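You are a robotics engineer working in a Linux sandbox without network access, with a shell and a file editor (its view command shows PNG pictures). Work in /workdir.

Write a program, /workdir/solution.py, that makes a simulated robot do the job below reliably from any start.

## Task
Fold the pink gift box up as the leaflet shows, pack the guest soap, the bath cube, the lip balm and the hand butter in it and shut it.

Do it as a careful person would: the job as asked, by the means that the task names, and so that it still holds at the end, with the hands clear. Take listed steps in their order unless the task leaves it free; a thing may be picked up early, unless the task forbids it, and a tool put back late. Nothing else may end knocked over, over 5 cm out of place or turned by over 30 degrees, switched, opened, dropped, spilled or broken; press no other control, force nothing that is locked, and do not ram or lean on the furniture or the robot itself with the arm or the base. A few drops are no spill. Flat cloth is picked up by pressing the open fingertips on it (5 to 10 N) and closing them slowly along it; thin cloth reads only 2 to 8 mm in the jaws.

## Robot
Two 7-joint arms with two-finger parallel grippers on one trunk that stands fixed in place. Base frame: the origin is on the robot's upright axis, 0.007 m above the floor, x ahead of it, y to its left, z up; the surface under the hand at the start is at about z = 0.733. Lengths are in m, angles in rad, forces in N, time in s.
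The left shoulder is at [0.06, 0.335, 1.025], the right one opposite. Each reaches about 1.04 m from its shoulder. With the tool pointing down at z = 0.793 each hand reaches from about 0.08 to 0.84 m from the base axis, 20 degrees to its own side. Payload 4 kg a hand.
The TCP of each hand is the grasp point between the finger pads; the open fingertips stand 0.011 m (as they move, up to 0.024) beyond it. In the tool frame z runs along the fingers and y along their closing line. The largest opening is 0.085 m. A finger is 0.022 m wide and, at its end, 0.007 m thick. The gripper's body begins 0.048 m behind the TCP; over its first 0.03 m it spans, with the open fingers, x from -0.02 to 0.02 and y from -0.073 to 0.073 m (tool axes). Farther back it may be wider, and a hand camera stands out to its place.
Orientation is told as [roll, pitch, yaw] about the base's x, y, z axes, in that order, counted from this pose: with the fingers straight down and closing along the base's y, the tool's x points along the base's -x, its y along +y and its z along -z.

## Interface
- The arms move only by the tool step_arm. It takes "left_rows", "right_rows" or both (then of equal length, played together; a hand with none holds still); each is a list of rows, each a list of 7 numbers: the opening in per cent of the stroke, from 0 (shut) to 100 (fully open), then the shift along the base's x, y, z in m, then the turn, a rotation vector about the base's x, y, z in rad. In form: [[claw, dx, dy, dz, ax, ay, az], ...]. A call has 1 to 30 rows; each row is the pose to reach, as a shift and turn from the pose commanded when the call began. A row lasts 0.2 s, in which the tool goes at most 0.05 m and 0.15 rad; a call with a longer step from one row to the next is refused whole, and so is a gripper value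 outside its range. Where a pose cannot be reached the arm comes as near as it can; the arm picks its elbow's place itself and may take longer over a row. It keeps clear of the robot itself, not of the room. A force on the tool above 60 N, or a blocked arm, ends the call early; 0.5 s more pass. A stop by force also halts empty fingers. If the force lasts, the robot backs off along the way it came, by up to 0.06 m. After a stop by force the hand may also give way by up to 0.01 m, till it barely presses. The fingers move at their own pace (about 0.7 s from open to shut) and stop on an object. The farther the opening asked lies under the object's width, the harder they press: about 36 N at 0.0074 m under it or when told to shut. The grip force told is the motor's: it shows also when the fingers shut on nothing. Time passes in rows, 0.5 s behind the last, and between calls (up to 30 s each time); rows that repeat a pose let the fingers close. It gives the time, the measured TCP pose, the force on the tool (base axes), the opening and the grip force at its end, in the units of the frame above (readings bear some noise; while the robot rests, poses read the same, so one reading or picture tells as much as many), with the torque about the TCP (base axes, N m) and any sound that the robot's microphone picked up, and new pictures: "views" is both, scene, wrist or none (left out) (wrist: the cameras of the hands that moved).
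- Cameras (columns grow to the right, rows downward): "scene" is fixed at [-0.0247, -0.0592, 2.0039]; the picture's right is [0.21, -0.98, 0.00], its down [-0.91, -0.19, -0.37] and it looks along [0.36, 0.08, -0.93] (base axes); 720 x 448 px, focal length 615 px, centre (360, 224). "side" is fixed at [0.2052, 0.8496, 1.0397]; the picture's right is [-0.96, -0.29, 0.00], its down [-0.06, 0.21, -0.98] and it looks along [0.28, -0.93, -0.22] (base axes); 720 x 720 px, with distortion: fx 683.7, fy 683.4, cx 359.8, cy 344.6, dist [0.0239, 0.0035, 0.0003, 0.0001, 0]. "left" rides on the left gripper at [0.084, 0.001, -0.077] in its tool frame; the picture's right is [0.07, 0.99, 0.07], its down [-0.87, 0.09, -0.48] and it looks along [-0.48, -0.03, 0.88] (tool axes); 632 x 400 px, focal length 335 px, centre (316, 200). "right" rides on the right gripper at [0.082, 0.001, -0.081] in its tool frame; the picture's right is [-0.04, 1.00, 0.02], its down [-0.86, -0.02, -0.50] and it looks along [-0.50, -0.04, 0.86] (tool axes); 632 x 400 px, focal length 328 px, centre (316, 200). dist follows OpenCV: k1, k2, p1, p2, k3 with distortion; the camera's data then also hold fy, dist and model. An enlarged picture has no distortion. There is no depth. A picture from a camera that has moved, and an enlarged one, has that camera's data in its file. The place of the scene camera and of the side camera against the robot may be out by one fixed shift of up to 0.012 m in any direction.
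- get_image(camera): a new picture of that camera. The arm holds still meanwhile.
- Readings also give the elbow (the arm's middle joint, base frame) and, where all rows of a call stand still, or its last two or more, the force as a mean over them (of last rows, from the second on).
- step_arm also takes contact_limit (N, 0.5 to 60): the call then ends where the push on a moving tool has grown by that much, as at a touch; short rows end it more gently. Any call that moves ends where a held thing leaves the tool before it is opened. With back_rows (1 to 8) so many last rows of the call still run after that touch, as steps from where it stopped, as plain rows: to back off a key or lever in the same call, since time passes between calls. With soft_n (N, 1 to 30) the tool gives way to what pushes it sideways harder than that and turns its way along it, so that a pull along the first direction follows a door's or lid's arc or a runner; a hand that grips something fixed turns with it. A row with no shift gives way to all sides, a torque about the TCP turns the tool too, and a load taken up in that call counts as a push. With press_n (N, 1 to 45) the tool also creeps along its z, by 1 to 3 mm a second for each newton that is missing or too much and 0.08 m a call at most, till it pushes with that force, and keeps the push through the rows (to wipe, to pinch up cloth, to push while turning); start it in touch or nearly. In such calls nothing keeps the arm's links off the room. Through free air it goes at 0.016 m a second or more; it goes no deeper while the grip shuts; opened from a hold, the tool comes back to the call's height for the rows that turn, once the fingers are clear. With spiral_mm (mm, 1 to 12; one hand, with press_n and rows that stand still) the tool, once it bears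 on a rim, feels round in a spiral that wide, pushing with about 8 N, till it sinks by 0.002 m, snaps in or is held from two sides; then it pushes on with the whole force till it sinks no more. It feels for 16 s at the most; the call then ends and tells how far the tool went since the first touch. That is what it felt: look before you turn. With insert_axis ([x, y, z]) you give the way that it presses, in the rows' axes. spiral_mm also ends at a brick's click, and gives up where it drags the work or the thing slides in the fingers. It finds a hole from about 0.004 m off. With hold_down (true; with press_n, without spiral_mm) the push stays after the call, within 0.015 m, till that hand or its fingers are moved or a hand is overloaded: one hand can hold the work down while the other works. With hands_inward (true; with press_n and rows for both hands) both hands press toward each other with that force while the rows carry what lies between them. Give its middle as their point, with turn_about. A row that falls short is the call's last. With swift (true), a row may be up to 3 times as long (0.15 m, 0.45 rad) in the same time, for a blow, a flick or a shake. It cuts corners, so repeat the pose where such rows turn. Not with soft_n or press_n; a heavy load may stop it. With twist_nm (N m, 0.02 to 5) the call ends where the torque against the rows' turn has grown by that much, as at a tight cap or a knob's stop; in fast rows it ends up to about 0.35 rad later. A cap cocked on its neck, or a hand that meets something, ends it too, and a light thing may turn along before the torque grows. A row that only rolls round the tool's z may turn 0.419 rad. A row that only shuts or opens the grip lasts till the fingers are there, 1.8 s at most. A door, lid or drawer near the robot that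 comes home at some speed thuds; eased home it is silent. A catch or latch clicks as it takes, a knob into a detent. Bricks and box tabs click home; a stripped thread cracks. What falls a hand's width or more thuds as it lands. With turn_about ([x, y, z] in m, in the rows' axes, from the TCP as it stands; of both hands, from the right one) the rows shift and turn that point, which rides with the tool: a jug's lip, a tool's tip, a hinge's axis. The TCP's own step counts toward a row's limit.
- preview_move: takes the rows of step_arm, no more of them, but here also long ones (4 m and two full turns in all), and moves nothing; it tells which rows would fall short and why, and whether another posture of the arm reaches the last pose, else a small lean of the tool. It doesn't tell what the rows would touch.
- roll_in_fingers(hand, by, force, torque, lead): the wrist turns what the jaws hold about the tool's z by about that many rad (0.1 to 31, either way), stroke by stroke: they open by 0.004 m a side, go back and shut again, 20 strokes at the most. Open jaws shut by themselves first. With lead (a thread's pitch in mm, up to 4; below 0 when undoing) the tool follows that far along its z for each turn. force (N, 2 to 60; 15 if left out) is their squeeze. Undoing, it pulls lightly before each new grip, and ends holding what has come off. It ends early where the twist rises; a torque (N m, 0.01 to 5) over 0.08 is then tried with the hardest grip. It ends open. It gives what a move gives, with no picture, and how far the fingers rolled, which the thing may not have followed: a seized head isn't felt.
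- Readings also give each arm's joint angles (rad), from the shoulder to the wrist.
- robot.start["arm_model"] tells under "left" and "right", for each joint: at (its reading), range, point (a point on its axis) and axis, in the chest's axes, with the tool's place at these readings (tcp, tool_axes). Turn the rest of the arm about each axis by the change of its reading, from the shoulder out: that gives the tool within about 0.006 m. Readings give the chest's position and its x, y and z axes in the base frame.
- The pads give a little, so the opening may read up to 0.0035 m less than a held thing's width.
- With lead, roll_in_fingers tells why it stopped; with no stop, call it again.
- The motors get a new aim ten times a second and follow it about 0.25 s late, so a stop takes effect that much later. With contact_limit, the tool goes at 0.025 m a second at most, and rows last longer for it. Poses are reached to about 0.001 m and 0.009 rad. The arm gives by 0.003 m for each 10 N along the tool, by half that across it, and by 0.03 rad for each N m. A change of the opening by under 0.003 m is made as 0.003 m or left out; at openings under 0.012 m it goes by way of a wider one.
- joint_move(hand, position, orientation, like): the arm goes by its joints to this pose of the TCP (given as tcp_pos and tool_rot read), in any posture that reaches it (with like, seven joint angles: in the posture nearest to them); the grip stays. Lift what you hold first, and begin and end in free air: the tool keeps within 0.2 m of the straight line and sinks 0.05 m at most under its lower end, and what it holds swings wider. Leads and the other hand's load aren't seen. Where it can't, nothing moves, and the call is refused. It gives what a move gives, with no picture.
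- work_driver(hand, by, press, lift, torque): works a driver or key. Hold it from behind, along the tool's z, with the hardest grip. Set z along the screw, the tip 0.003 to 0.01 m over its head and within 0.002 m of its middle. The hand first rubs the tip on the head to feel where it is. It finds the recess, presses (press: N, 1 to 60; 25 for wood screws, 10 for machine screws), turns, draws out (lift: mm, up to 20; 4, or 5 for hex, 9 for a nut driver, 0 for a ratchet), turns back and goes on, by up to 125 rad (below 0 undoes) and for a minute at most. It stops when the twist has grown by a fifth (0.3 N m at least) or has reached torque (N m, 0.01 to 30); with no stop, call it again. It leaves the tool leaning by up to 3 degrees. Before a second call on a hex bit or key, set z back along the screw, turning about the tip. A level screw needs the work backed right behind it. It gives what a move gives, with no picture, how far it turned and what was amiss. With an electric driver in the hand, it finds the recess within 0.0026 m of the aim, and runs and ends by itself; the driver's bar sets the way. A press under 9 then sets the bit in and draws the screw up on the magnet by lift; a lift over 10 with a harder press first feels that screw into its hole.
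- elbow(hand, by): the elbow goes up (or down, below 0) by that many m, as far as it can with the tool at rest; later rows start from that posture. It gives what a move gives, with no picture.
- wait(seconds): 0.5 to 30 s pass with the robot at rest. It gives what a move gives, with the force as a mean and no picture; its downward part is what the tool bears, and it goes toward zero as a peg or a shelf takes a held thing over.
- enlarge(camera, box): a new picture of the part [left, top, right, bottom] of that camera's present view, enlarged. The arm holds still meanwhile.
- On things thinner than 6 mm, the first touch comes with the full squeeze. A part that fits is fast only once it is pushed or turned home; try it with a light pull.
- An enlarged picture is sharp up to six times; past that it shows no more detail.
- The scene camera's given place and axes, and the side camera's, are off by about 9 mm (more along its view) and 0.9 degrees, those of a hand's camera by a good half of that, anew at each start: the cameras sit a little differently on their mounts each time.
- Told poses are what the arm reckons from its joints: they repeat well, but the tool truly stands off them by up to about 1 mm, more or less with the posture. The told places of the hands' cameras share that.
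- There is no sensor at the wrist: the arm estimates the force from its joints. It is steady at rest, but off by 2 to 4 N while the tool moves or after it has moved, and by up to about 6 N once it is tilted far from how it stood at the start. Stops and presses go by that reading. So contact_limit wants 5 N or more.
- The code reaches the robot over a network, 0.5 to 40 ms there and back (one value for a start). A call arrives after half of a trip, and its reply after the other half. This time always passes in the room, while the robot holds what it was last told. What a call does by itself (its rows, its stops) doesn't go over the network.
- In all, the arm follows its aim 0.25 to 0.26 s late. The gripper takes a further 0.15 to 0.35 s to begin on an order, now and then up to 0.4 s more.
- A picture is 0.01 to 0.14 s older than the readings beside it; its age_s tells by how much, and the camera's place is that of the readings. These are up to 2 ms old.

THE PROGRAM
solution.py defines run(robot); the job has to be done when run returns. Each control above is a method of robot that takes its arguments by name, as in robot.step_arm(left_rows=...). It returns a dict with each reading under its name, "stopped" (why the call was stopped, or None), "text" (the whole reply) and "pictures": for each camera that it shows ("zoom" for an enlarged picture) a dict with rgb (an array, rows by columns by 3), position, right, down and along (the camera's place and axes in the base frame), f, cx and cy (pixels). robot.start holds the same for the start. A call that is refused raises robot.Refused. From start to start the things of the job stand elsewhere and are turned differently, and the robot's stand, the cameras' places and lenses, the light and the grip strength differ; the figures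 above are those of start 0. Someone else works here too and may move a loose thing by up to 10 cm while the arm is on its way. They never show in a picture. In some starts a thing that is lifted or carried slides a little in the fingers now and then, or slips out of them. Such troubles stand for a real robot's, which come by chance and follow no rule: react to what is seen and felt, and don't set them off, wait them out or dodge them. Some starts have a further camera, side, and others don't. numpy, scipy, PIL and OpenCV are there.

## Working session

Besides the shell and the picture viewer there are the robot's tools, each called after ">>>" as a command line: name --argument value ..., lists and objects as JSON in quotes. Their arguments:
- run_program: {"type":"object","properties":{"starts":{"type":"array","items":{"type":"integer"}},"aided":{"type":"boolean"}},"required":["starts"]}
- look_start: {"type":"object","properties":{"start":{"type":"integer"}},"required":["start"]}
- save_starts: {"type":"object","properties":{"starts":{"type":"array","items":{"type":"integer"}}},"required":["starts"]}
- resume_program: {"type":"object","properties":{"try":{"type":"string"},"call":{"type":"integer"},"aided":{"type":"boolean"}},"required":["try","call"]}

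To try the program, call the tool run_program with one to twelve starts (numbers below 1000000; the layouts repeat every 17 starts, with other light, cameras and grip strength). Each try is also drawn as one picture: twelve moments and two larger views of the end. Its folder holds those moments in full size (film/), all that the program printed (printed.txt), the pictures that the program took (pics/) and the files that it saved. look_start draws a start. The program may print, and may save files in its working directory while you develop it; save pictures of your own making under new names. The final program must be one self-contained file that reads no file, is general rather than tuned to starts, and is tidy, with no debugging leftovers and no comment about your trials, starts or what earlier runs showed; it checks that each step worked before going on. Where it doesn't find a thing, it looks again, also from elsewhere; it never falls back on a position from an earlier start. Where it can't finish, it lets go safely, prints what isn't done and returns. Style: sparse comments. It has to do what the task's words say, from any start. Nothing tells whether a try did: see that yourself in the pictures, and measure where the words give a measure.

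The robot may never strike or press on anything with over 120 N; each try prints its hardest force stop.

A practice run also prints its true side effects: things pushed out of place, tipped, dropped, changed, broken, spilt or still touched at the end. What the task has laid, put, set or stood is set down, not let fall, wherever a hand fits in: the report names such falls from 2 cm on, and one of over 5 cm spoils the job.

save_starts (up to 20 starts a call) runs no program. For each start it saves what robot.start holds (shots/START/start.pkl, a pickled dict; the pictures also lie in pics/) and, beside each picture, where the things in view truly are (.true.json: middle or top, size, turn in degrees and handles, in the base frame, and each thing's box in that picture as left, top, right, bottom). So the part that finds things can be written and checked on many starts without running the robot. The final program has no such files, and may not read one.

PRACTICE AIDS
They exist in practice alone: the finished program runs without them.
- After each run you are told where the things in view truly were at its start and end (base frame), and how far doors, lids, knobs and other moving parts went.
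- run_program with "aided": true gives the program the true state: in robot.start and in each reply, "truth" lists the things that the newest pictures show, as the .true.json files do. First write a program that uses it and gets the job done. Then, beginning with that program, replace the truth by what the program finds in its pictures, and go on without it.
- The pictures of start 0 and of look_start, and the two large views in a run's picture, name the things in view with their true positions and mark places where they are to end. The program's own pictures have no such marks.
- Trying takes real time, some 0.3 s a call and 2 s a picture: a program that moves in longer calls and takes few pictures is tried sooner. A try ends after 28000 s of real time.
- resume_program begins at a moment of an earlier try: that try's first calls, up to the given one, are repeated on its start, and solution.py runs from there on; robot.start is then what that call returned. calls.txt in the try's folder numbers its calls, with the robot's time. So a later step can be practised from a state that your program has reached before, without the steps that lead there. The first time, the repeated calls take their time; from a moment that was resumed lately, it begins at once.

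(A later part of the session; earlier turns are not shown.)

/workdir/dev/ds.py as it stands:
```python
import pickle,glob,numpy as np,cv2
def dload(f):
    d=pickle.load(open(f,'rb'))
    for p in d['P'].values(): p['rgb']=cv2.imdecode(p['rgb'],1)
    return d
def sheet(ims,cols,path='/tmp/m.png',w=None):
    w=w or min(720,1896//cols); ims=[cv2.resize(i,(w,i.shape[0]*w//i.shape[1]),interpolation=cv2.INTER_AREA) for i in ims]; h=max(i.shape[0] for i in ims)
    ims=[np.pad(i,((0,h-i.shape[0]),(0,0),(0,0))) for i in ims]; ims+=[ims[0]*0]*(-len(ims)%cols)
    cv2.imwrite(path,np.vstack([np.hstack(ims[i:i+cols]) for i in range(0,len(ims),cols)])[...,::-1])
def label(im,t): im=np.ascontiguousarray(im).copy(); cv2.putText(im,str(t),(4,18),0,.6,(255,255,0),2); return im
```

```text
truly, parts that move: pink gift box lid turns from 90 (shut) to 0 (open) degrees: -0 at the start, -1.5 to 91.5 on the way, 91.5 at the end; pink gift box left lid wing turns from 90 (shut) to 0 (open) degrees: 0 at the start, 0 to 160.4 on the way, 94.7 at the end; pink gift box tuck flap turns from 90 (shut) to 0 (open) degrees: -0 at the start, -0 to 116.4 on the way, 88.1 at the end; pink gift box back wall turns from 90 (shut) to 0 (open) degrees: -0 at the start, -0 to 150.8 on the way, 91 at the end; pink gift box left back ear turns from 90 (shut) to 0 (open) degrees: 0 at the start, -36.4 to 155.8 on the way, 89.5 at the end; pink gift box right lid wing turns from 90 (shut) to 0 (open) degrees: 0 at the start, -22.6 to 165.2 on the way, 95.8 at the end; pink gift box right back ear turns from 90 (shut) to 0 (open) degrees: 0 at the start, -36.4 to 155.8 on the way, 89.5 at the end; pink gift box left outer wall turns from 90 (shut) to 0 (open) degrees: -0 at the start, -0.1 to 90.5 on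 the way, 89.5 at the end
The box is folded, packed and shut.

start 403: the program ran to its end; ended at 712 s after 473 calls; force stops 0; side effects: none; picture: runs/060_start403/film.png
truly, at the start (base frame, m): pink gift box middle [0.413, 0.28, 0.743], turned -69.0 degrees; guest soap middle [0.505, -0.035, 0.756], turned 12.0 degrees; pink gift box inside top [0.416, 0.281, 0.744], turned -69.0 degrees; bath cube middle [0.416, -0.112, 0.757], turned -88.0 degrees; lip balm middle [0.411, -0.042, 0.755], turned -82.0 degrees; hand butter middle [0.509, -0.1, 0.757], turned -82.0 degrees; pink gift box back wall middle [0.491, 0.309, 0.743], turned to -0.0 degrees (shut 90.0, open 0.0); pink gift box right back ear middle [0.528, 0.204, 0.743], turned to 0.0 degrees (shut 90.0, open 0.0); pink gift box right outer wall middle [0.455, 0.167, 0.743], turned to -0.0 degrees (shut 90.0, open 0.0); pink gift box lid middle [0.567, 0.337, 0.743], turned to -0.0 degrees (shut 90.0, open 0.0); pink gift box right wall top middle [0.466, 0.137, 0.743], turned to 0.0 degrees (shut 90.0, open 0.0); pink gift box right lid wing middle [0.603, 0.243, 0.743], turned to 0.0 degrees (shut 90.0, open 0.0); gift tray middle [0.46, -0.07, 0.748], turned -82.0 degrees; pink gift box front wall middle [0.335, 0.251, 0.743], turned to 0.0 degrees (shut 90.0, open 0.0); pink gift box right inner wall middle [0.477, 0.107, 0.743], turned to 0.0 degrees (shut 90.0, open 0.0); pink gift box right front ear middle [0.375, 0.147, 0.743], turned to -0.0 degrees (shut 90.0, open 0.0)
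truly, at the end (base frame, m): pink gift box middle [0.448, 0.138, 0.743], turned -89.0 degrees; guest soap middle [0.472, 0.105, 0.755], turned 90.0 degrees; pink gift box inside top [0.452, 0.138, 0.744], turned -89.0 degrees; bath cube middle [0.424, 0.098, 0.756], turned 0.0 degrees; lip balm middle [0.428, 0.173, 0.754], turned -1.0 degrees; hand butter middle [0.471, 0.176, 0.756], turned 2.0 degrees; pink gift box left wall top middle [0.446, 0.226, 0.801], turned to 90.1 degrees (shut 90.0, open 0.0); pink gift box right wall top middle [0.449, 0.05, 0.801], turned to 92.2 degrees (shut 90.0, open 0.0); gift tray middle [0.46, -0.07, 0.748], turned -82.0 degrees; pink gift box left outer wall middle [0.446, 0.229, 0.772], turned to 89.5 degrees (shut 90.0, open 0.0); pink gift box right outer wall middle [0.449, 0.047, 0.772], turned to 89.5 degrees (shut 90.0, open 0.0); pink gift box left front ear middle [0.416, 0.225, 0.771], turned to 89.5 degrees (shut 90.0, open 0.0); pink gift box left inner wall middle [0.446, 0.222, 0.773], turned to 89.2 degrees (shut 90.0, open 0.0); pink gift box right front ear middle [0.418, 0.05, 0.771], turned to 89.5 degrees (shut 90.0, open 0.0); pink gift box right inner wall middle [0.449, 0.054, 0.772], turned to 87.1 degrees (shut 90.0, open 0.0); pink gift box left lid wing middle [0.447, 0.215, 0.778], turned to 95.8 degrees (shut 90.0, open 0.0)
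truly, parts that move: pink gift box back wall turns from 90 (shut) to 0 (open) degrees: -0 at the start, -0 to 154.2 on the way, 91.1 at the end; pink gift box right back ear turns from 90 (shut) to 0 (open) degrees: 0 at the start, -50.4 to 157.1 on the way, 89.5 at the end; pink gift box right outer wall turns from 90 (shut) to 0 (open) degrees: -0 at the start, -0 to 90.5 on the way, 89.5 at the end; pink gift box lid turns from 90 (shut) to 0 (open) degrees: -0 at the start, -5.3 to 91.4 on the way, 91.3 at the end; pink gift box right wall top turns from 90 (shut) to 0 (open) degrees: 0 at the start, 0 to 98.6 on the way, 92.2 at the end; pink gift box right lid wing turns from 90 (shut) to 0 (open) degrees: 0 at the start, -15.7 to 164 on the way, 94.8 at the end; pink gift box front wall turns from 90 (shut) to 0 (open) degrees: 0 at the start, 0 to 147.9 on the way, 89.3 at the end; pink gift box right inner wall turns from 90 (shut) to 0 (open) degrees: 0 at the start, -0.1 to 110 on the way, 87.1 at the end
The box is folded, packed and shut.

start 404: the program ran to its end; ended at 747 s after 504 calls; force stops 0; side effects: none; picture: runs/060_start404/film.png
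truly, at the start (base frame, m): pink gift box middle [0.422, 0.133, 0.746], turned -91.0 degrees; guest soap middle [0.498, -0.161, 0.758], turned 14.0 degrees; pink gift box inside top [0.426, 0.133, 0.748], turned -91.0 degrees; bath cube middle [0.424, -0.238, 0.759], turned 98.0 degrees; lip balm middle [0.403, -0.172, 0.757], turned -80.0 degrees; hand butter middle [0.504, -0.222, 0.759], turned -80.0 degrees; pink gift box back wall middle [0.505, 0.131, 0.746], turned to -0.0 degrees (shut 90.0, open 0.0); pink gift box lid middle [0.586, 0.129, 0.746], turned to -0.0 degrees (shut 90.0, open 0.0); pink gift box right back ear middle [0.501, 0.02, 0.746], turned to 0.0 degrees (shut 90.0, open 0.0); pink gift box right lid wing middle [0.584, 0.028, 0.746], turned to 0.0 degrees (shut 90.0, open 0.0); pink gift box left lid wing middle [0.589, 0.23, 0.746], turned to 0.0 degrees (shut 90.0, open 0.0); pink gift box left back ear middle [0.506, 0.242, 0.746], turned to 0.0 degrees (shut 90.0, open 0.0); pink gift box tuck flap middle [0.664, 0.127, 0.746], turned to -0.0 degrees (shut 90.0, open 0.0); pink gift box right outer wall middle [0.419, 0.013, 0.746], turned to -0.0 degrees (shut 90.0, open 0.0); pink gift box left outer wall middle [0.424, 0.253, 0.746], turned to -0.0 degrees (shut 90.0, open 0.0); pink gift box right wall top middle [0.418, -0.02, 0.746], turned to 0.0 degrees (shut 90.0, open 0.0)
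truly, at the end (base frame, m): pink gift box middle [0.442, 0.107, 0.746], turned -93.0 degrees; guest soap middle [0.464, 0.07, 0.757], turned 87.0 degrees; pink gift box inside top [0.446, 0.106, 0.748], turned -93.0 degrees; bath cube middle [0.418, 0.067, 0.758], turned 175.0 degrees; lip balm middle [0.422, 0.143, 0.756], turned 7.0 degrees; hand butter middle [0.469, 0.145, 0.758], turned 9.0 degrees; pink gift box right wall top middle [0.438, 0.019, 0.804], turned to 94.3 degrees (shut 90.0, open 0.0); pink gift box left wall top middle [0.446, 0.194, 0.805], turned to 86.5 degrees (shut 90.0, open 0.0); pink gift box right outer wall middle [0.438, 0.016, 0.776], turned to 89.5 degrees (shut 90.0, open 0.0); pink gift box left outer wall middle [0.447, 0.198, 0.776], turned to 89.5 degrees (shut 90.0, open 0.0); pink gift box right inner wall middle [0.438, 0.023, 0.775], turned to 85.0 degrees (shut 90.0, open 0.0); pink gift box right back ear middle [0.468, 0.018, 0.773], turned to 89.5 degrees (shut 90.0, open 0.0); pink gift box right lid wing middle [0.44, 0.029, 0.781], turned to 94.8 degrees (shut 90.0, open 0.0); pink gift box left front ear middle [0.416, 0.196, 0.774], turned to 89.5 degrees (shut 90.0, open 0.0); pink gift box left inner wall middle [0.446, 0.19, 0.776], turned to 92.8 degrees (shut 90.0, open 0.0); pink gift box right front ear middle [0.408, 0.02, 0.774], turned to 89.5 degrees (shut 90.0, open 0.0)
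truly, parts that move: pink gift box back wall turns from 90 (shut) to 0 (open) degrees: -0 at the start, -0 to 150.5 on the way, 91.1 at the end; pink gift box lid turns from 90 (shut) to 0 (open) degrees: -0 at the start, -2 to 91.4 on the way, 91.3 at the end; pink gift box right back ear turns from 90 (shut) to 0 (open) degrees: 0 at the start, -34.7 to 156.8 on the way, 89.5 at the end; pink gift box right lid wing turns from 90 (shut) to 0 (open) degrees: 0 at the start, -17.1 to 162.6 on the way, 94.8 at the end; pink gift box left lid wing turns from 90 (shut) to 0 (open) degrees: 0 at the start, 0 to 161 on the way, 95.4 at the end; pink gift box left back ear turns from 90 (shut) to 0 (open) degrees: 0 at the start, -34.7 to 153.9 on the way, 89.5 at the end; pink gift box tuck flap turns from 90 (shut) to 0 (open) degrees: -0 at the start, -0 to 123.2 on the way, 88.3 at the end; pink gift box right outer wall turns from 90 (shut) to 0 (open) degrees: -0 at the start, -0 to 90.4 on the way, 89.5 at the end
The box is folded, packed and shut.

start 405: the program ran to its end; ended at 716 s after 474 calls; force stops 0; side effects: none; picture: runs/060_start405/film.png
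truly, at the start (base frame, m): pink gift box middle [0.316, 0.218, 0.748], turned -101.0 degrees; guest soap middle [0.425, -0.152, 0.76], turned -16.0 degrees; pink gift box inside top [0.32, 0.217, 0.75], turned -101.0 degrees; bath cube middle [0.307, -0.173, 0.761], turned -116.0 degrees; lip balm middle [0.334, -0.113, 0.76], turned -110.0 degrees; hand butter middle [0.399, -0.209, 0.761], turned -110.0 degrees; gift tray middle [0.367, -0.16, 0.753], turned -110.0 degrees; pink gift box right lid wing middle [0.458, 0.087, 0.748], turned to 0.0 degrees (shut 90.0, open 0.0); pink gift box lid middle [0.477, 0.186, 0.748], turned to -0.0 degrees (shut 90.0, open 0.0); pink gift box back wall middle [0.398, 0.202, 0.748], turned to -0.0 degrees (shut 90.0, open 0.0); pink gift box right back ear middle [0.375, 0.093, 0.748], turned to 0.0 degrees (shut 90.0, open 0.0); pink gift box tuck flap middle [0.554, 0.171, 0.748], turned to -0.0 degrees (shut 90.0, open 0.0); pink gift box right outer wall middle [0.293, 0.1, 0.748], turned to -0.0 degrees (shut 90.0, open 0.0); pink gift box left lid wing middle [0.497, 0.285, 0.748], turned to 0.0 degrees (shut 90.0, open 0.0); pink gift box right wall top middle [0.286, 0.069, 0.748], turned to 0.0 degrees (shut 90.0, open 0.0); pink gift box left back ear middle [0.418, 0.311, 0.748], turned to 0.0 degrees (shut 90.0, open 0.0)
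truly, at the end (base frame, m): pink gift box middle [0.446, 0.112, 0.748], turned -89.0 degrees; guest soap middle [0.468, 0.079, 0.759], turned 90.0 degrees; pink gift box inside top [0.45, 0.112, 0.75], turned -89.0 degrees; bath cube middle [0.425, 0.075, 0.76], turned 0.0 degrees; lip balm middle [0.427, 0.148, 0.759], turned -33.0 degrees; hand butter middle [0.467, 0.149, 0.76], turned -32.0 degrees; pink gift box left wall top middle [0.445, 0.2, 0.806], turned to 92.9 degrees (shut 90.0, open 0.0); pink gift box right wall top middle [0.447, 0.024, 0.806], turned to 92.6 degrees (shut 90.0, open 0.0); pink gift box left outer wall middle [0.445, 0.203, 0.778], turned to 89.5 degrees (shut 90.0, open 0.0); pink gift box right outer wall middle [0.447, 0.021, 0.778], turned to 89.5 degrees (shut 90.0, open 0.0); pink gift box left front ear middle [0.414, 0.199, 0.776], turned to 89.5 degrees (shut 90.0, open 0.0); pink gift box left inner wall middle [0.445, 0.196, 0.777], turned to 86.4 degrees (shut 90.0, open 0.0); pink gift box left lid wing middle [0.446, 0.19, 0.783], turned to 94.9 degrees (shut 90.0, open 0.0); pink gift box right front ear middle [0.416, 0.024, 0.776], turned to 89.5 degrees (shut 90.0, open 0.0); pink gift box right inner wall middle [0.447, 0.028, 0.778], turned to 86.7 degrees (shut 90.0, open 0.0); pink gift box right lid wing middle [0.447, 0.034, 0.783], turned to 93.8 degrees (shut 90.0, open 0.0)
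truly, parts that move: pink gift box right lid wing turns from 90 (shut) to 0 (open) degrees: 0 at the start, -14.6 to 161.5 on the way, 93.8 at the end; pink gift box lid turns from 90 (shut) to 0 (open) degrees: -0 at the start, -1.3 to 91.3 on the way, 91.2 at the end; pink gift box back wall turns from 90 (shut) to 0 (open) degrees: -0 at the start, -0 to 149.1 on the way, 91.1 at the end; pink gift box right back ear turns from 90 (shut) to 0 (open) degrees: 0 at the start, -28.3 to 154.2 on the way, 89.5 at the end; pink gift box tuck flap turns from 90 (shut) to 0 (open) degrees: -0 at the start, -0 to 122.5 on the way, 88.3 at the end; pink gift box right outer wall turns from 90 (shut) to 0 (open) degrees: -0 at the start, -0 to 90.5 on the way, 89.5 at the end; pink gift box left lid wing turns from 90 (shut) to 0 (open) degrees: 0 at the start, 0 to 160.5 on the way, 94.9 at the end; pink gift box right wall top turns from 90 (shut) to 0 (open) degrees: 0 at the start, 0 to 98.1 on the way, 92.6 at the end
The box is folded, packed and shut.

start 406: the program ran to its end; ended at 704 s after 463 calls; force stops 0; side effects: none; picture: runs/060_start406/film.png
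truly, at the start (base frame, m): pink gift box middle [0.441, 0.157, 0.751], turned -76.0 degrees; guest soap middle [0.461, -0.172, 0.764], turned 10.0 degrees; pink gift box inside top [0.445, 0.158, 0.752], turned -76.0 degrees; bath cube middle [0.446, -0.248, 0.764], turned -78.0 degrees; lip balm middle [0.373, -0.176, 0.763], turned -84.0 degrees; hand butter middle [0.359, -0.238, 0.764], turned 82.0 degrees; pink gift box right outer wall middle [0.47, 0.041, 0.751], turned to -0.0 degrees (shut 90.0, open 0.0); pink gift box right front ear middle [0.388, 0.03, 0.751], turned to -0.0 degrees (shut 90.0, open 0.0); pink gift box front wall middle [0.36, 0.137, 0.751], turned to 0.0 degrees (shut 90.0, open 0.0); pink gift box right wall top middle [0.477, 0.009, 0.751], turned to 0.0 degrees (shut 90.0, open 0.0); pink gift box right back ear middle [0.547, 0.069, 0.751], turned to 0.0 degrees (shut 90.0, open 0.0); pink gift box back wall middle [0.521, 0.177, 0.751], turned to -0.0 degrees (shut 90.0, open 0.0); pink gift box right inner wall middle [0.485, -0.022, 0.751], turned to 0.0 degrees (shut 90.0, open 0.0); pink gift box left outer wall middle [0.412, 0.274, 0.751], turned to -0.0 degrees (shut 90.0, open 0.0); pink gift box right lid wing middle [0.625, 0.099, 0.751], turned to 0.0 degrees (shut 90.0, open 0.0); pink gift box lid middle [0.6, 0.197, 0.751], turned to -0.0 degrees (shut 90.0, open 0.0)
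truly, at the end (base frame, m): pink gift box middle [0.446, 0.111, 0.751], turned -89.0 degrees; guest soap middle [0.469, 0.077, 0.762], turned 90.0 degrees; pink gift box inside top [0.45, 0.111, 0.752], turned -89.0 degrees; bath cube middle [0.423, 0.072, 0.763], turned 0.0 degrees; lip balm middle [0.425, 0.148, 0.762], turned -5.0 degrees; hand butter middle [0.469, 0.149, 0.763], turned 162.0 degrees; pink gift box left wall top middle [0.444, 0.199, 0.809], turned to 93.0 degrees (shut 90.0, open 0.0); pink gift box right wall top middle [0.448, 0.023, 0.809], turned to 93.7 degrees (shut 90.0, open 0.0); pink gift box left outer wall middle [0.444, 0.202, 0.78], turned to 89.5 degrees (shut 90.0, open 0.0); pink gift box right outer wall middle [0.448, 0.02, 0.78], turned to 89.5 degrees (shut 90.0, open 0.0); pink gift box left front ear middle [0.413, 0.198, 0.779], turned to 89.5 degrees (shut 90.0, open 0.0); pink gift box left inner wall middle [0.444, 0.195, 0.78], turned to 86.3 degrees (shut 90.0, open 0.0); pink gift box left lid wing middle [0.445, 0.189, 0.786], turned to 94.6 degrees (shut 90.0, open 0.0); pink gift box right front ear middle [0.417, 0.023, 0.779], turned to 89.5 degrees (shut 90.0, open 0.0); pink gift box right inner wall middle [0.448, 0.027, 0.78], turned to 85.6 degrees (shut 90.0, open 0.0); pink gift box right lid wing middle [0.448, 0.032, 0.785], turned to 92.0 degrees (shut 90.0, open 0.0)
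truly, parts that move: pink gift box right outer wall turns from 90 (shut) to 0 (open) degrees: -0 at the start, -0 to 90.4 on the way, 89.5 at the end; pink gift box right front ear turns from 90 (shut) to 0 (open) degrees: -0 at the start, -27.8 to 157.3 on the way, 89.5 at the end; pink gift box front wall turns from 90 (shut) to 0 (open) degrees: 0 at the start, 0 to 146.2 on the way, 89.3 at the end; pink gift box right wall top turns from 90 (shut) to 0 (open) degrees: 0 at the start, 0 to 98.1 on the way, 93.7 at the end; pink gift box right back ear turns from 90 (shut) to 0 (open) degrees: 0 at the start, -31.1 to 155 on the way, 89.5 at the end; pink gift box back wall turns from 90 (shut) to 0 (open) degrees: -0 at the start, -0 to 149.9 on the way, 91 at the end; pink gift box right inner wall turns from 90 (shut) to 0 (open) degrees: 0 at the start, 0 to 99.1 on the way, 85.6 at the end; pink gift box left outer wall turns from 90 (shut) to 0 (open) degrees: -0 at the start, -0.1 to 90.4 on the way, 89.5 at the end
The box is folded, packed and shut.

start 407: the program ran to its end; ended at 708 s after 472 calls; force stops 0; side effects: none; picture: runs/060_start407/film.png
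truly, at the start (base frame, m): pink gift box middle [0.409, 0.134, 0.74], turned -137.0 degrees; guest soap middle [0.45, -0.234, 0.752], turned -4.0 degrees; pink gift box inside top [0.411, 0.131, 0.741], turned -137.0 degrees; bath cube middle [0.337, -0.277, 0.754], turned -104.0 degrees; lip balm middle [0.351, -0.215, 0.752], turned -98.0 degrees; hand butter middle [0.437, -0.292, 0.754], turned -98.0 degrees; pink gift box left back ear middle [0.546, 0.15, 0.74], turned to 0.0 degrees (shut 90.0, open 0.0); pink gift box left lid wing middle [0.595, 0.082, 0.74], turned to 0.0 degrees (shut 90.0, open 0.0); pink gift box back wall middle [0.465, 0.073, 0.74], turned to -0.0 degrees (shut 90.0, open 0.0); pink gift box left outer wall middle [0.496, 0.216, 0.74], turned to -0.0 degrees (shut 90.0, open 0.0); pink gift box left wall top middle [0.52, 0.238, 0.74], turned to 0.0 degrees (shut 90.0, open 0.0); pink gift box lid middle [0.521, 0.014, 0.74], turned to -0.0 degrees (shut 90.0, open 0.0); pink gift box left inner wall middle [0.543, 0.26, 0.74], turned to 0.0 degrees (shut 90.0, open 0.0); pink gift box left front ear middle [0.434, 0.27, 0.74], turned to -0.0 degrees (shut 90.0, open 0.0); gift tray middle [0.394, -0.253, 0.745], turned -98.0 degrees; pink gift box tuck flap middle [0.574, -0.043, 0.74], turned to -0.0 degrees (shut 90.0, open 0.0)
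truly, at the end (base frame, m): pink gift box middle [0.447, 0.108, 0.74], turned -90.0 degrees; guest soap middle [0.47, 0.075, 0.751], turned 90.0 degrees; pink gift box inside top [0.451, 0.108, 0.741], turned -90.0 degrees; bath cube middle [0.426, 0.071, 0.753], turned -1.0 degrees; lip balm middle [0.43, 0.146, 0.751], turned -9.0 degrees; hand butter middle [0.471, 0.144, 0.752], turned -10.0 degrees; pink gift box right wall top middle [0.448, 0.02, 0.798], turned to 92.5 degrees (shut 90.0, open 0.0); pink gift box left wall top middle [0.447, 0.196, 0.798], turned to 82.7 degrees (shut 90.0, open 0.0); pink gift box right outer wall middle [0.448, 0.017, 0.769], turned to 89.5 degrees (shut 90.0, open 0.0); pink gift box left outer wall middle [0.447, 0.199, 0.769], turned to 89.6 degrees (shut 90.0, open 0.0); pink gift box right front ear middle [0.417, 0.02, 0.768], turned to 89.5 degrees (shut 90.0, open 0.0); pink gift box left inner wall middle [0.447, 0.192, 0.77], turned to 96.6 degrees (shut 90.0, open 0.0); pink gift box right inner wall middle [0.448, 0.024, 0.769], turned to 86.8 degrees (shut 90.0, open 0.0); pink gift box left front ear middle [0.416, 0.195, 0.768], turned to 89.5 degrees (shut 90.0, open 0.0); pink gift box right lid wing middle [0.449, 0.031, 0.775], turned to 96.9 degrees (shut 90.0, open 0.0); pink gift box left lid wing middle [0.448, 0.185, 0.775], turned to 97.9 degrees (shut 90.0, open 0.0)
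truly, parts that move: pink gift box left back ear turns from 90 (shut) to 0 (open) degrees: 0 at the start, -55.1 to 155.2 on the way, 89.5 at the end; pink gift box left lid wing turns from 90 (shut) to 0 (open) degrees: 0 at the start, 0 to 165.4 on the way, 97.9 at the end; pink gift box back wall turns from 90 (shut) to 0 (open) degrees: -0 at the start, -0 to 155.4 on the way, 91 at the end; pink gift box left outer wall turns from 90 (shut) to 0 (open) degrees: -0 at the start, -0.1 to 90.4 on the way, 89.6 at the end; pink gift box left wall top turns from 90 (shut) to 0 (open) degrees: 0 at the start, 0 to 98.2 on the way, 82.7 at the end; pink gift box lid turns from 90 (shut) to 0 (open) degrees: -0 at the start, -7.2 to 91.5 on the way, 91.4 at the end; pink gift box left inner wall turns from 90 (shut) to 0 (open) degrees: 0 at the start, 0 to 110.1 on the way, 96.6 at the end; pink gift box left front ear turns from 90 (shut) to 0 (open) degrees: -0 at the start, -28.1 to 159.1 on the way, 89.5 at the end
The box is folded, packed and shut.

start 408: the program ran to its end; ended at 705 s after 466 calls; force stops 0; side effects: none; picture: runs/060_start408/film.png
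truly, at the start (base frame, m): pink gift box middle [0.401, 0.168, 0.735], turned -143.0 degrees; guest soap middle [0.443, -0.129, 0.747], turned 4.0 degrees; pink gift box inside top [0.404, 0.165, 0.736], turned -143.0 degrees; bath cube middle [0.348, -0.189, 0.749], turned -96.0 degrees; lip balm middle [0.353, -0.122, 0.747], turned -90.0 degrees; hand butter middle [0.437, -0.191, 0.748], turned -90.0 degrees; gift tray middle [0.395, -0.156, 0.739], turned -90.0 degrees; pink gift box back wall middle [0.452, 0.102, 0.735], turned to -0.0 degrees (shut 90.0, open 0.0); pink gift box left outer wall middle [0.497, 0.241, 0.735], turned to -0.0 degrees (shut 90.0, open 0.0); pink gift box front wall middle [0.351, 0.233, 0.735], turned to 0.0 degrees (shut 90.0, open 0.0); pink gift box left back ear middle [0.539, 0.171, 0.735], turned to 0.0 degrees (shut 90.0, open 0.0); pink gift box left wall top middle [0.522, 0.261, 0.735], turned to 0.0 degrees (shut 90.0, open 0.0); pink gift box left front ear middle [0.44, 0.3, 0.735], turned to -0.0 degrees (shut 90.0, open 0.0); pink gift box right outer wall middle [0.306, 0.095, 0.735], turned to -0.0 degrees (shut 90.0, open 0.0); pink gift box right back ear middle [0.363, 0.035, 0.735], turned to 0.0 degrees (shut 90.0, open 0.0); pink gift box tuck flap middle [0.549, -0.024, 0.735], turned to -0.0 degrees (shut 90.0, open 0.0)
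truly, at the end (base frame, m): pink gift box middle [0.449, 0.107, 0.735], turned -90.0 degrees; guest soap middle [0.471, 0.075, 0.746], turned 89.0 degrees; pink gift box inside top [0.453, 0.107, 0.736], turned -90.0 degrees; bath cube middle [0.427, 0.072, 0.748], turned -1.0 degrees; lip balm middle [0.43, 0.144, 0.746], turned -13.0 degrees; hand butter middle [0.471, 0.144, 0.747], turned -11.0 degrees; pink gift box right wall top middle [0.449, 0.019, 0.793], turned to 87.4 degrees (shut 90.0, open 0.0); pink gift box left wall top middle [0.448, 0.194, 0.793], turned to 92.9 degrees (shut 90.0, open 0.0); pink gift box right outer wall middle [0.449, 0.016, 0.764], turned to 89.5 degrees (shut 90.0, open 0.0); pink gift box left outer wall middle [0.448, 0.198, 0.764], turned to 89.5 degrees (shut 90.0, open 0.0); pink gift box right front ear middle [0.418, 0.019, 0.763], turned to 89.5 degrees (shut 90.0, open 0.0); pink gift box right inner wall middle [0.449, 0.023, 0.765], turned to 91.8 degrees (shut 90.0, open 0.0); pink gift box right lid wing middle [0.449, 0.029, 0.769], turned to 96.3 degrees (shut 90.0, open 0.0); pink gift box left front ear middle [0.418, 0.194, 0.763], turned to 89.5 degrees (shut 90.0, open 0.0); pink gift box left inner wall middle [0.448, 0.191, 0.764], turned to 86.4 degrees (shut 90.0, open 0.0); pink gift box right back ear middle [0.478, 0.019, 0.762], turned to 89.5 degrees (shut 90.0, open 0.0)
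truly, parts that move: pink gift box back wall turns from 90 (shut) to 0 (open) degrees: -0 at the start, -0 to 149.5 on the way, 91 at the end; pink gift box left outer wall turns from 90 (shut) to 0 (open) degrees: -0 at the start, -0.1 to 90.5 on the way, 89.5 at the end; pink gift box front wall turns from 90 (shut) to 0 (open) degrees: 0 at the start, 0 to 145.5 on the way, 89.3 at the end; pink gift box left back ear turns from 90 (shut) to 0 (open) degrees: 0 at the start, -29.5 to 156.7 on the way, 89.5 at the end; pink gift box left wall top turns from 90 (shut) to 0 (open) degrees: 0 at the start, 0 to 98.2 on the way, 92.9 at the end; pink gift box left front ear turns from 90 (shut) to 0 (open) degrees: -0 at the start, -25.5 to 158.3 on the way, 89.5 at the end; pink gift box right outer wall turns from 90 (shut) to 0 (open) degrees: -0 at the start, -0 to 90.5 on the way, 89.5 at the end; pink gift box right back ear turns from 90 (shut) to 0 (open) degrees: 0 at the start, -29.5 to 157 on the way, 89.5 at the end
The box is folded, packed and shut.

start 409: the program ran to its end; ended at 700 s after 465 calls; force stops 0; side effects: none; picture: runs/060_start409/film.png
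truly, at the start (base frame, m): pink gift box middle [0.464, 0.179, 0.736], turned -106.0 degrees; guest soap middle [0.473, -0.147, 0.749], turned -16.0 degrees; pink gift box inside top [0.467, 0.178, 0.738], turned -106.0 degrees; bath cube middle [0.357, -0.168, 0.75], turned -116.0 degrees; lip balm middle [0.384, -0.109, 0.748], turned -110.0 degrees; hand butter middle [0.447, -0.203, 0.75], turned -110.0 degrees; pink gift box left outer wall middle [0.496, 0.294, 0.736], turned to -0.0 degrees (shut 90.0, open 0.0); pink gift box left wall top middle [0.505, 0.325, 0.736], turned to 0.0 degrees (shut 90.0, open 0.0); pink gift box left back ear middle [0.573, 0.263, 0.736], turned to 0.0 degrees (shut 90.0, open 0.0); pink gift box left front ear middle [0.416, 0.308, 0.736], turned to -0.0 degrees (shut 90.0, open 0.0); pink gift box back wall middle [0.544, 0.156, 0.736], turned to -0.0 degrees (shut 90.0, open 0.0); pink gift box front wall middle [0.384, 0.201, 0.736], turned to 0.0 degrees (shut 90.0, open 0.0); pink gift box left inner wall middle [0.514, 0.356, 0.736], turned to 0.0 degrees (shut 90.0, open 0.0); pink gift box left lid wing middle [0.65, 0.23, 0.736], turned to 0.0 degrees (shut 90.0, open 0.0); pink gift box lid middle [0.622, 0.134, 0.736], turned to -0.0 degrees (shut 90.0, open 0.0); pink gift box right outer wall middle [0.431, 0.063, 0.736], turned to -0.0 degrees (shut 90.0, open 0.0)
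truly, at the end (base frame, m): pink gift box middle [0.445, 0.11, 0.736], turned -89.0 degrees; guest soap middle [0.462, 0.077, 0.748], turned 87.0 degrees; pink gift box inside top [0.449, 0.111, 0.738], turned -89.0 degrees; bath cube middle [0.42, 0.073, 0.75], turned -2.0 degrees; lip balm middle [0.423, 0.149, 0.747], turned -31.0 degrees; hand butter middle [0.464, 0.148, 0.749], turned -26.0 degrees; pink gift box left wall top middle [0.443, 0.198, 0.794], turned to 92.9 degrees (shut 90.0, open 0.0); pink gift box right wall top middle [0.446, 0.023, 0.794], turned to 87.8 degrees (shut 90.0, open 0.0); pink gift box left outer wall middle [0.443, 0.201, 0.766], turned to 89.5 degrees (shut 90.0, open 0.0); pink gift box right outer wall middle [0.446, 0.019, 0.766], turned to 89.5 degrees (shut 90.0, open 0.0); pink gift box left front ear middle [0.413, 0.198, 0.764], turned to 89.5 degrees (shut 90.0, open 0.0); pink gift box left inner wall middle [0.443, 0.194, 0.765], turned to 86.4 degrees (shut 90.0, open 0.0); pink gift box left lid wing middle [0.444, 0.188, 0.771], turned to 95.3 degrees (shut 90.0, open 0.0); pink gift box right front ear middle [0.416, 0.022, 0.764], turned to 89.5 degrees (shut 90.0, open 0.0); pink gift box right inner wall middle [0.446, 0.027, 0.766], turned to 91.5 degrees (shut 90.0, open 0.0); pink gift box right lid wing middle [0.447, 0.032, 0.771], turned to 93.3 degrees (shut 90.0, open 0.0)
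truly, parts that move: pink gift box left outer wall turns from 90 (shut) to 0 (open) degrees: -0 at the start, -0.1 to 90.4 on the way, 89.5 at the end; pink gift box left wall top turns from 90 (shut) to 0 (open) degrees: 0 at the start, 0 to 98.1 on the way, 92.9 at the end; pink gift box left back ear turns from 90 (shut) to 0 (open) degrees: 0 at the start, -26.5 to 155 on the way, 89.5 at the end; pink gift box left front ear turns from 90 (shut) to 0 (open) degrees: -0 at the start, -25.2 to 158.6 on the way, 89.5 at the end; pink gift box back wall turns from 90 (shut) to 0 (open) degrees: -0 at the start, -0 to 148.4 on the way, 91.1 at the end; pink gift box front wall turns from 90 (shut) to 0 (open) degrees: 0 at the start, 0 to 145.4 on the way, 89.3 at the end; pink gift box left inner wall turns from 90 (shut) to 0 (open) degrees: 0 at the start, 0 to 99.2 on the way, 86.4 at the end; pink gift box left lid wing turns from 90 (shut) to 0 (open) degrees: 0 at the start, 0 to 161.5 on the way, 95.3 at the end
The box is folded, packed and shut.
```

```bash
cd /workdir/dev && ls ../runs/060_start404 ../runs/060_start404/film | head -30; ls ../runs/060_start404/pics | wc -l; awk '{$1="";$2="";$3="";print}' ../runs/060_start404/calls.txt | sort | uniq -c; python3 - <<'E'
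from ds import *
ims=[]
for r in sorted(glob.glob('../runs/060*')):
    f=sorted(glob.glob(r+'/pics/*right.png'))[-1]; ims.append(label(cv2.imread(f)[...,::-1],r[-3:]))
    print(r[-3:],len(glob.glob(r+'/pics/*right.png')),end=' | ')
sheet(ims,5,w=360)
E
```

```text
../runs/060_start404:
calls.txt
film
film.png
pics
printed.txt
solution.py

../runs/060_start404/film:
00_0s.png
01_29s.png
02_44s.png
03_79s.png
04_125s.png
05_179s.png
06_227s.png
07_321s.png
08_441s.png
09_575s.png
10_642s.png
11_747s.png
264
      1    elbow
    128    get_image
      2    joint_move
    288    step_arm
     85    wait
400 66 | 401 63 | 402 63 | 403 63 | 404 70 | 405 64 | 406 63 | 407 64 | 408 63 | 409 63 | 
```

View /tmp/m.png

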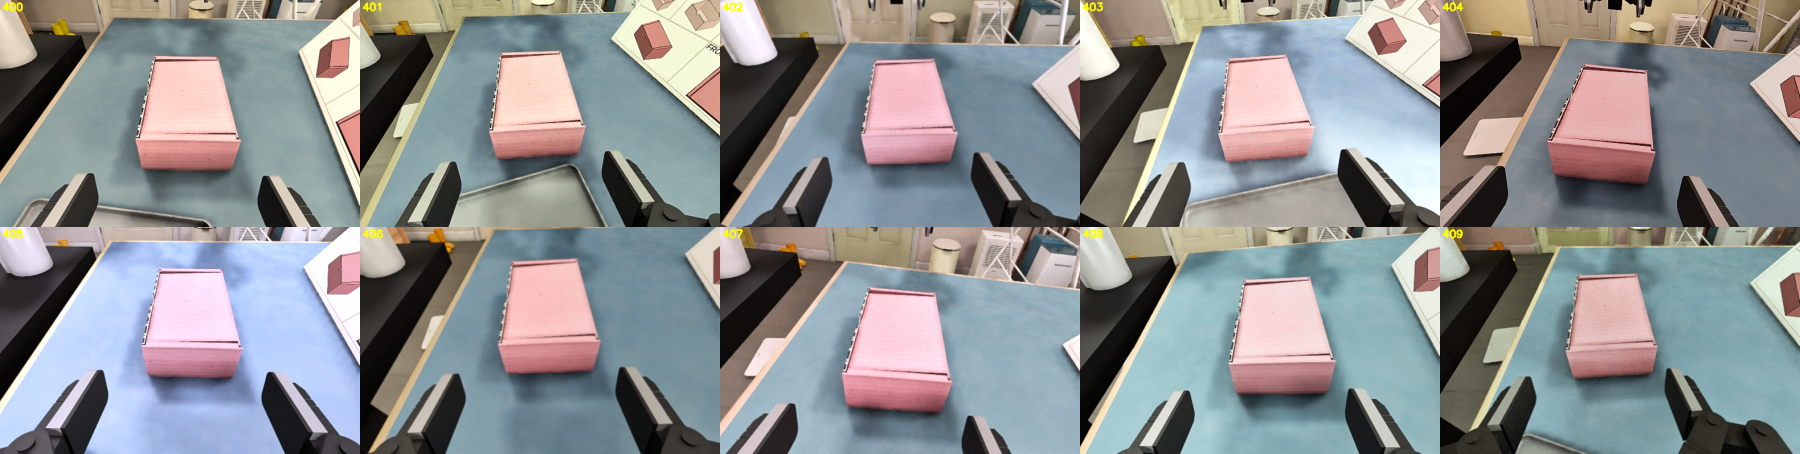

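```bash
cd /workdir/dev && python3 - <<'E'
from ds import *
F=sorted(glob.glob('../runs/060_start404/pics/*right.png'))
sheet([label(cv2.resize(cv2.imread(f)[...,::-1],(210,133),interpolation=cv2.INTER_AREA),i) for i,f in enumerate(F) if 30<=i<62],8,w=210)
E
```

```text
(no output)
```

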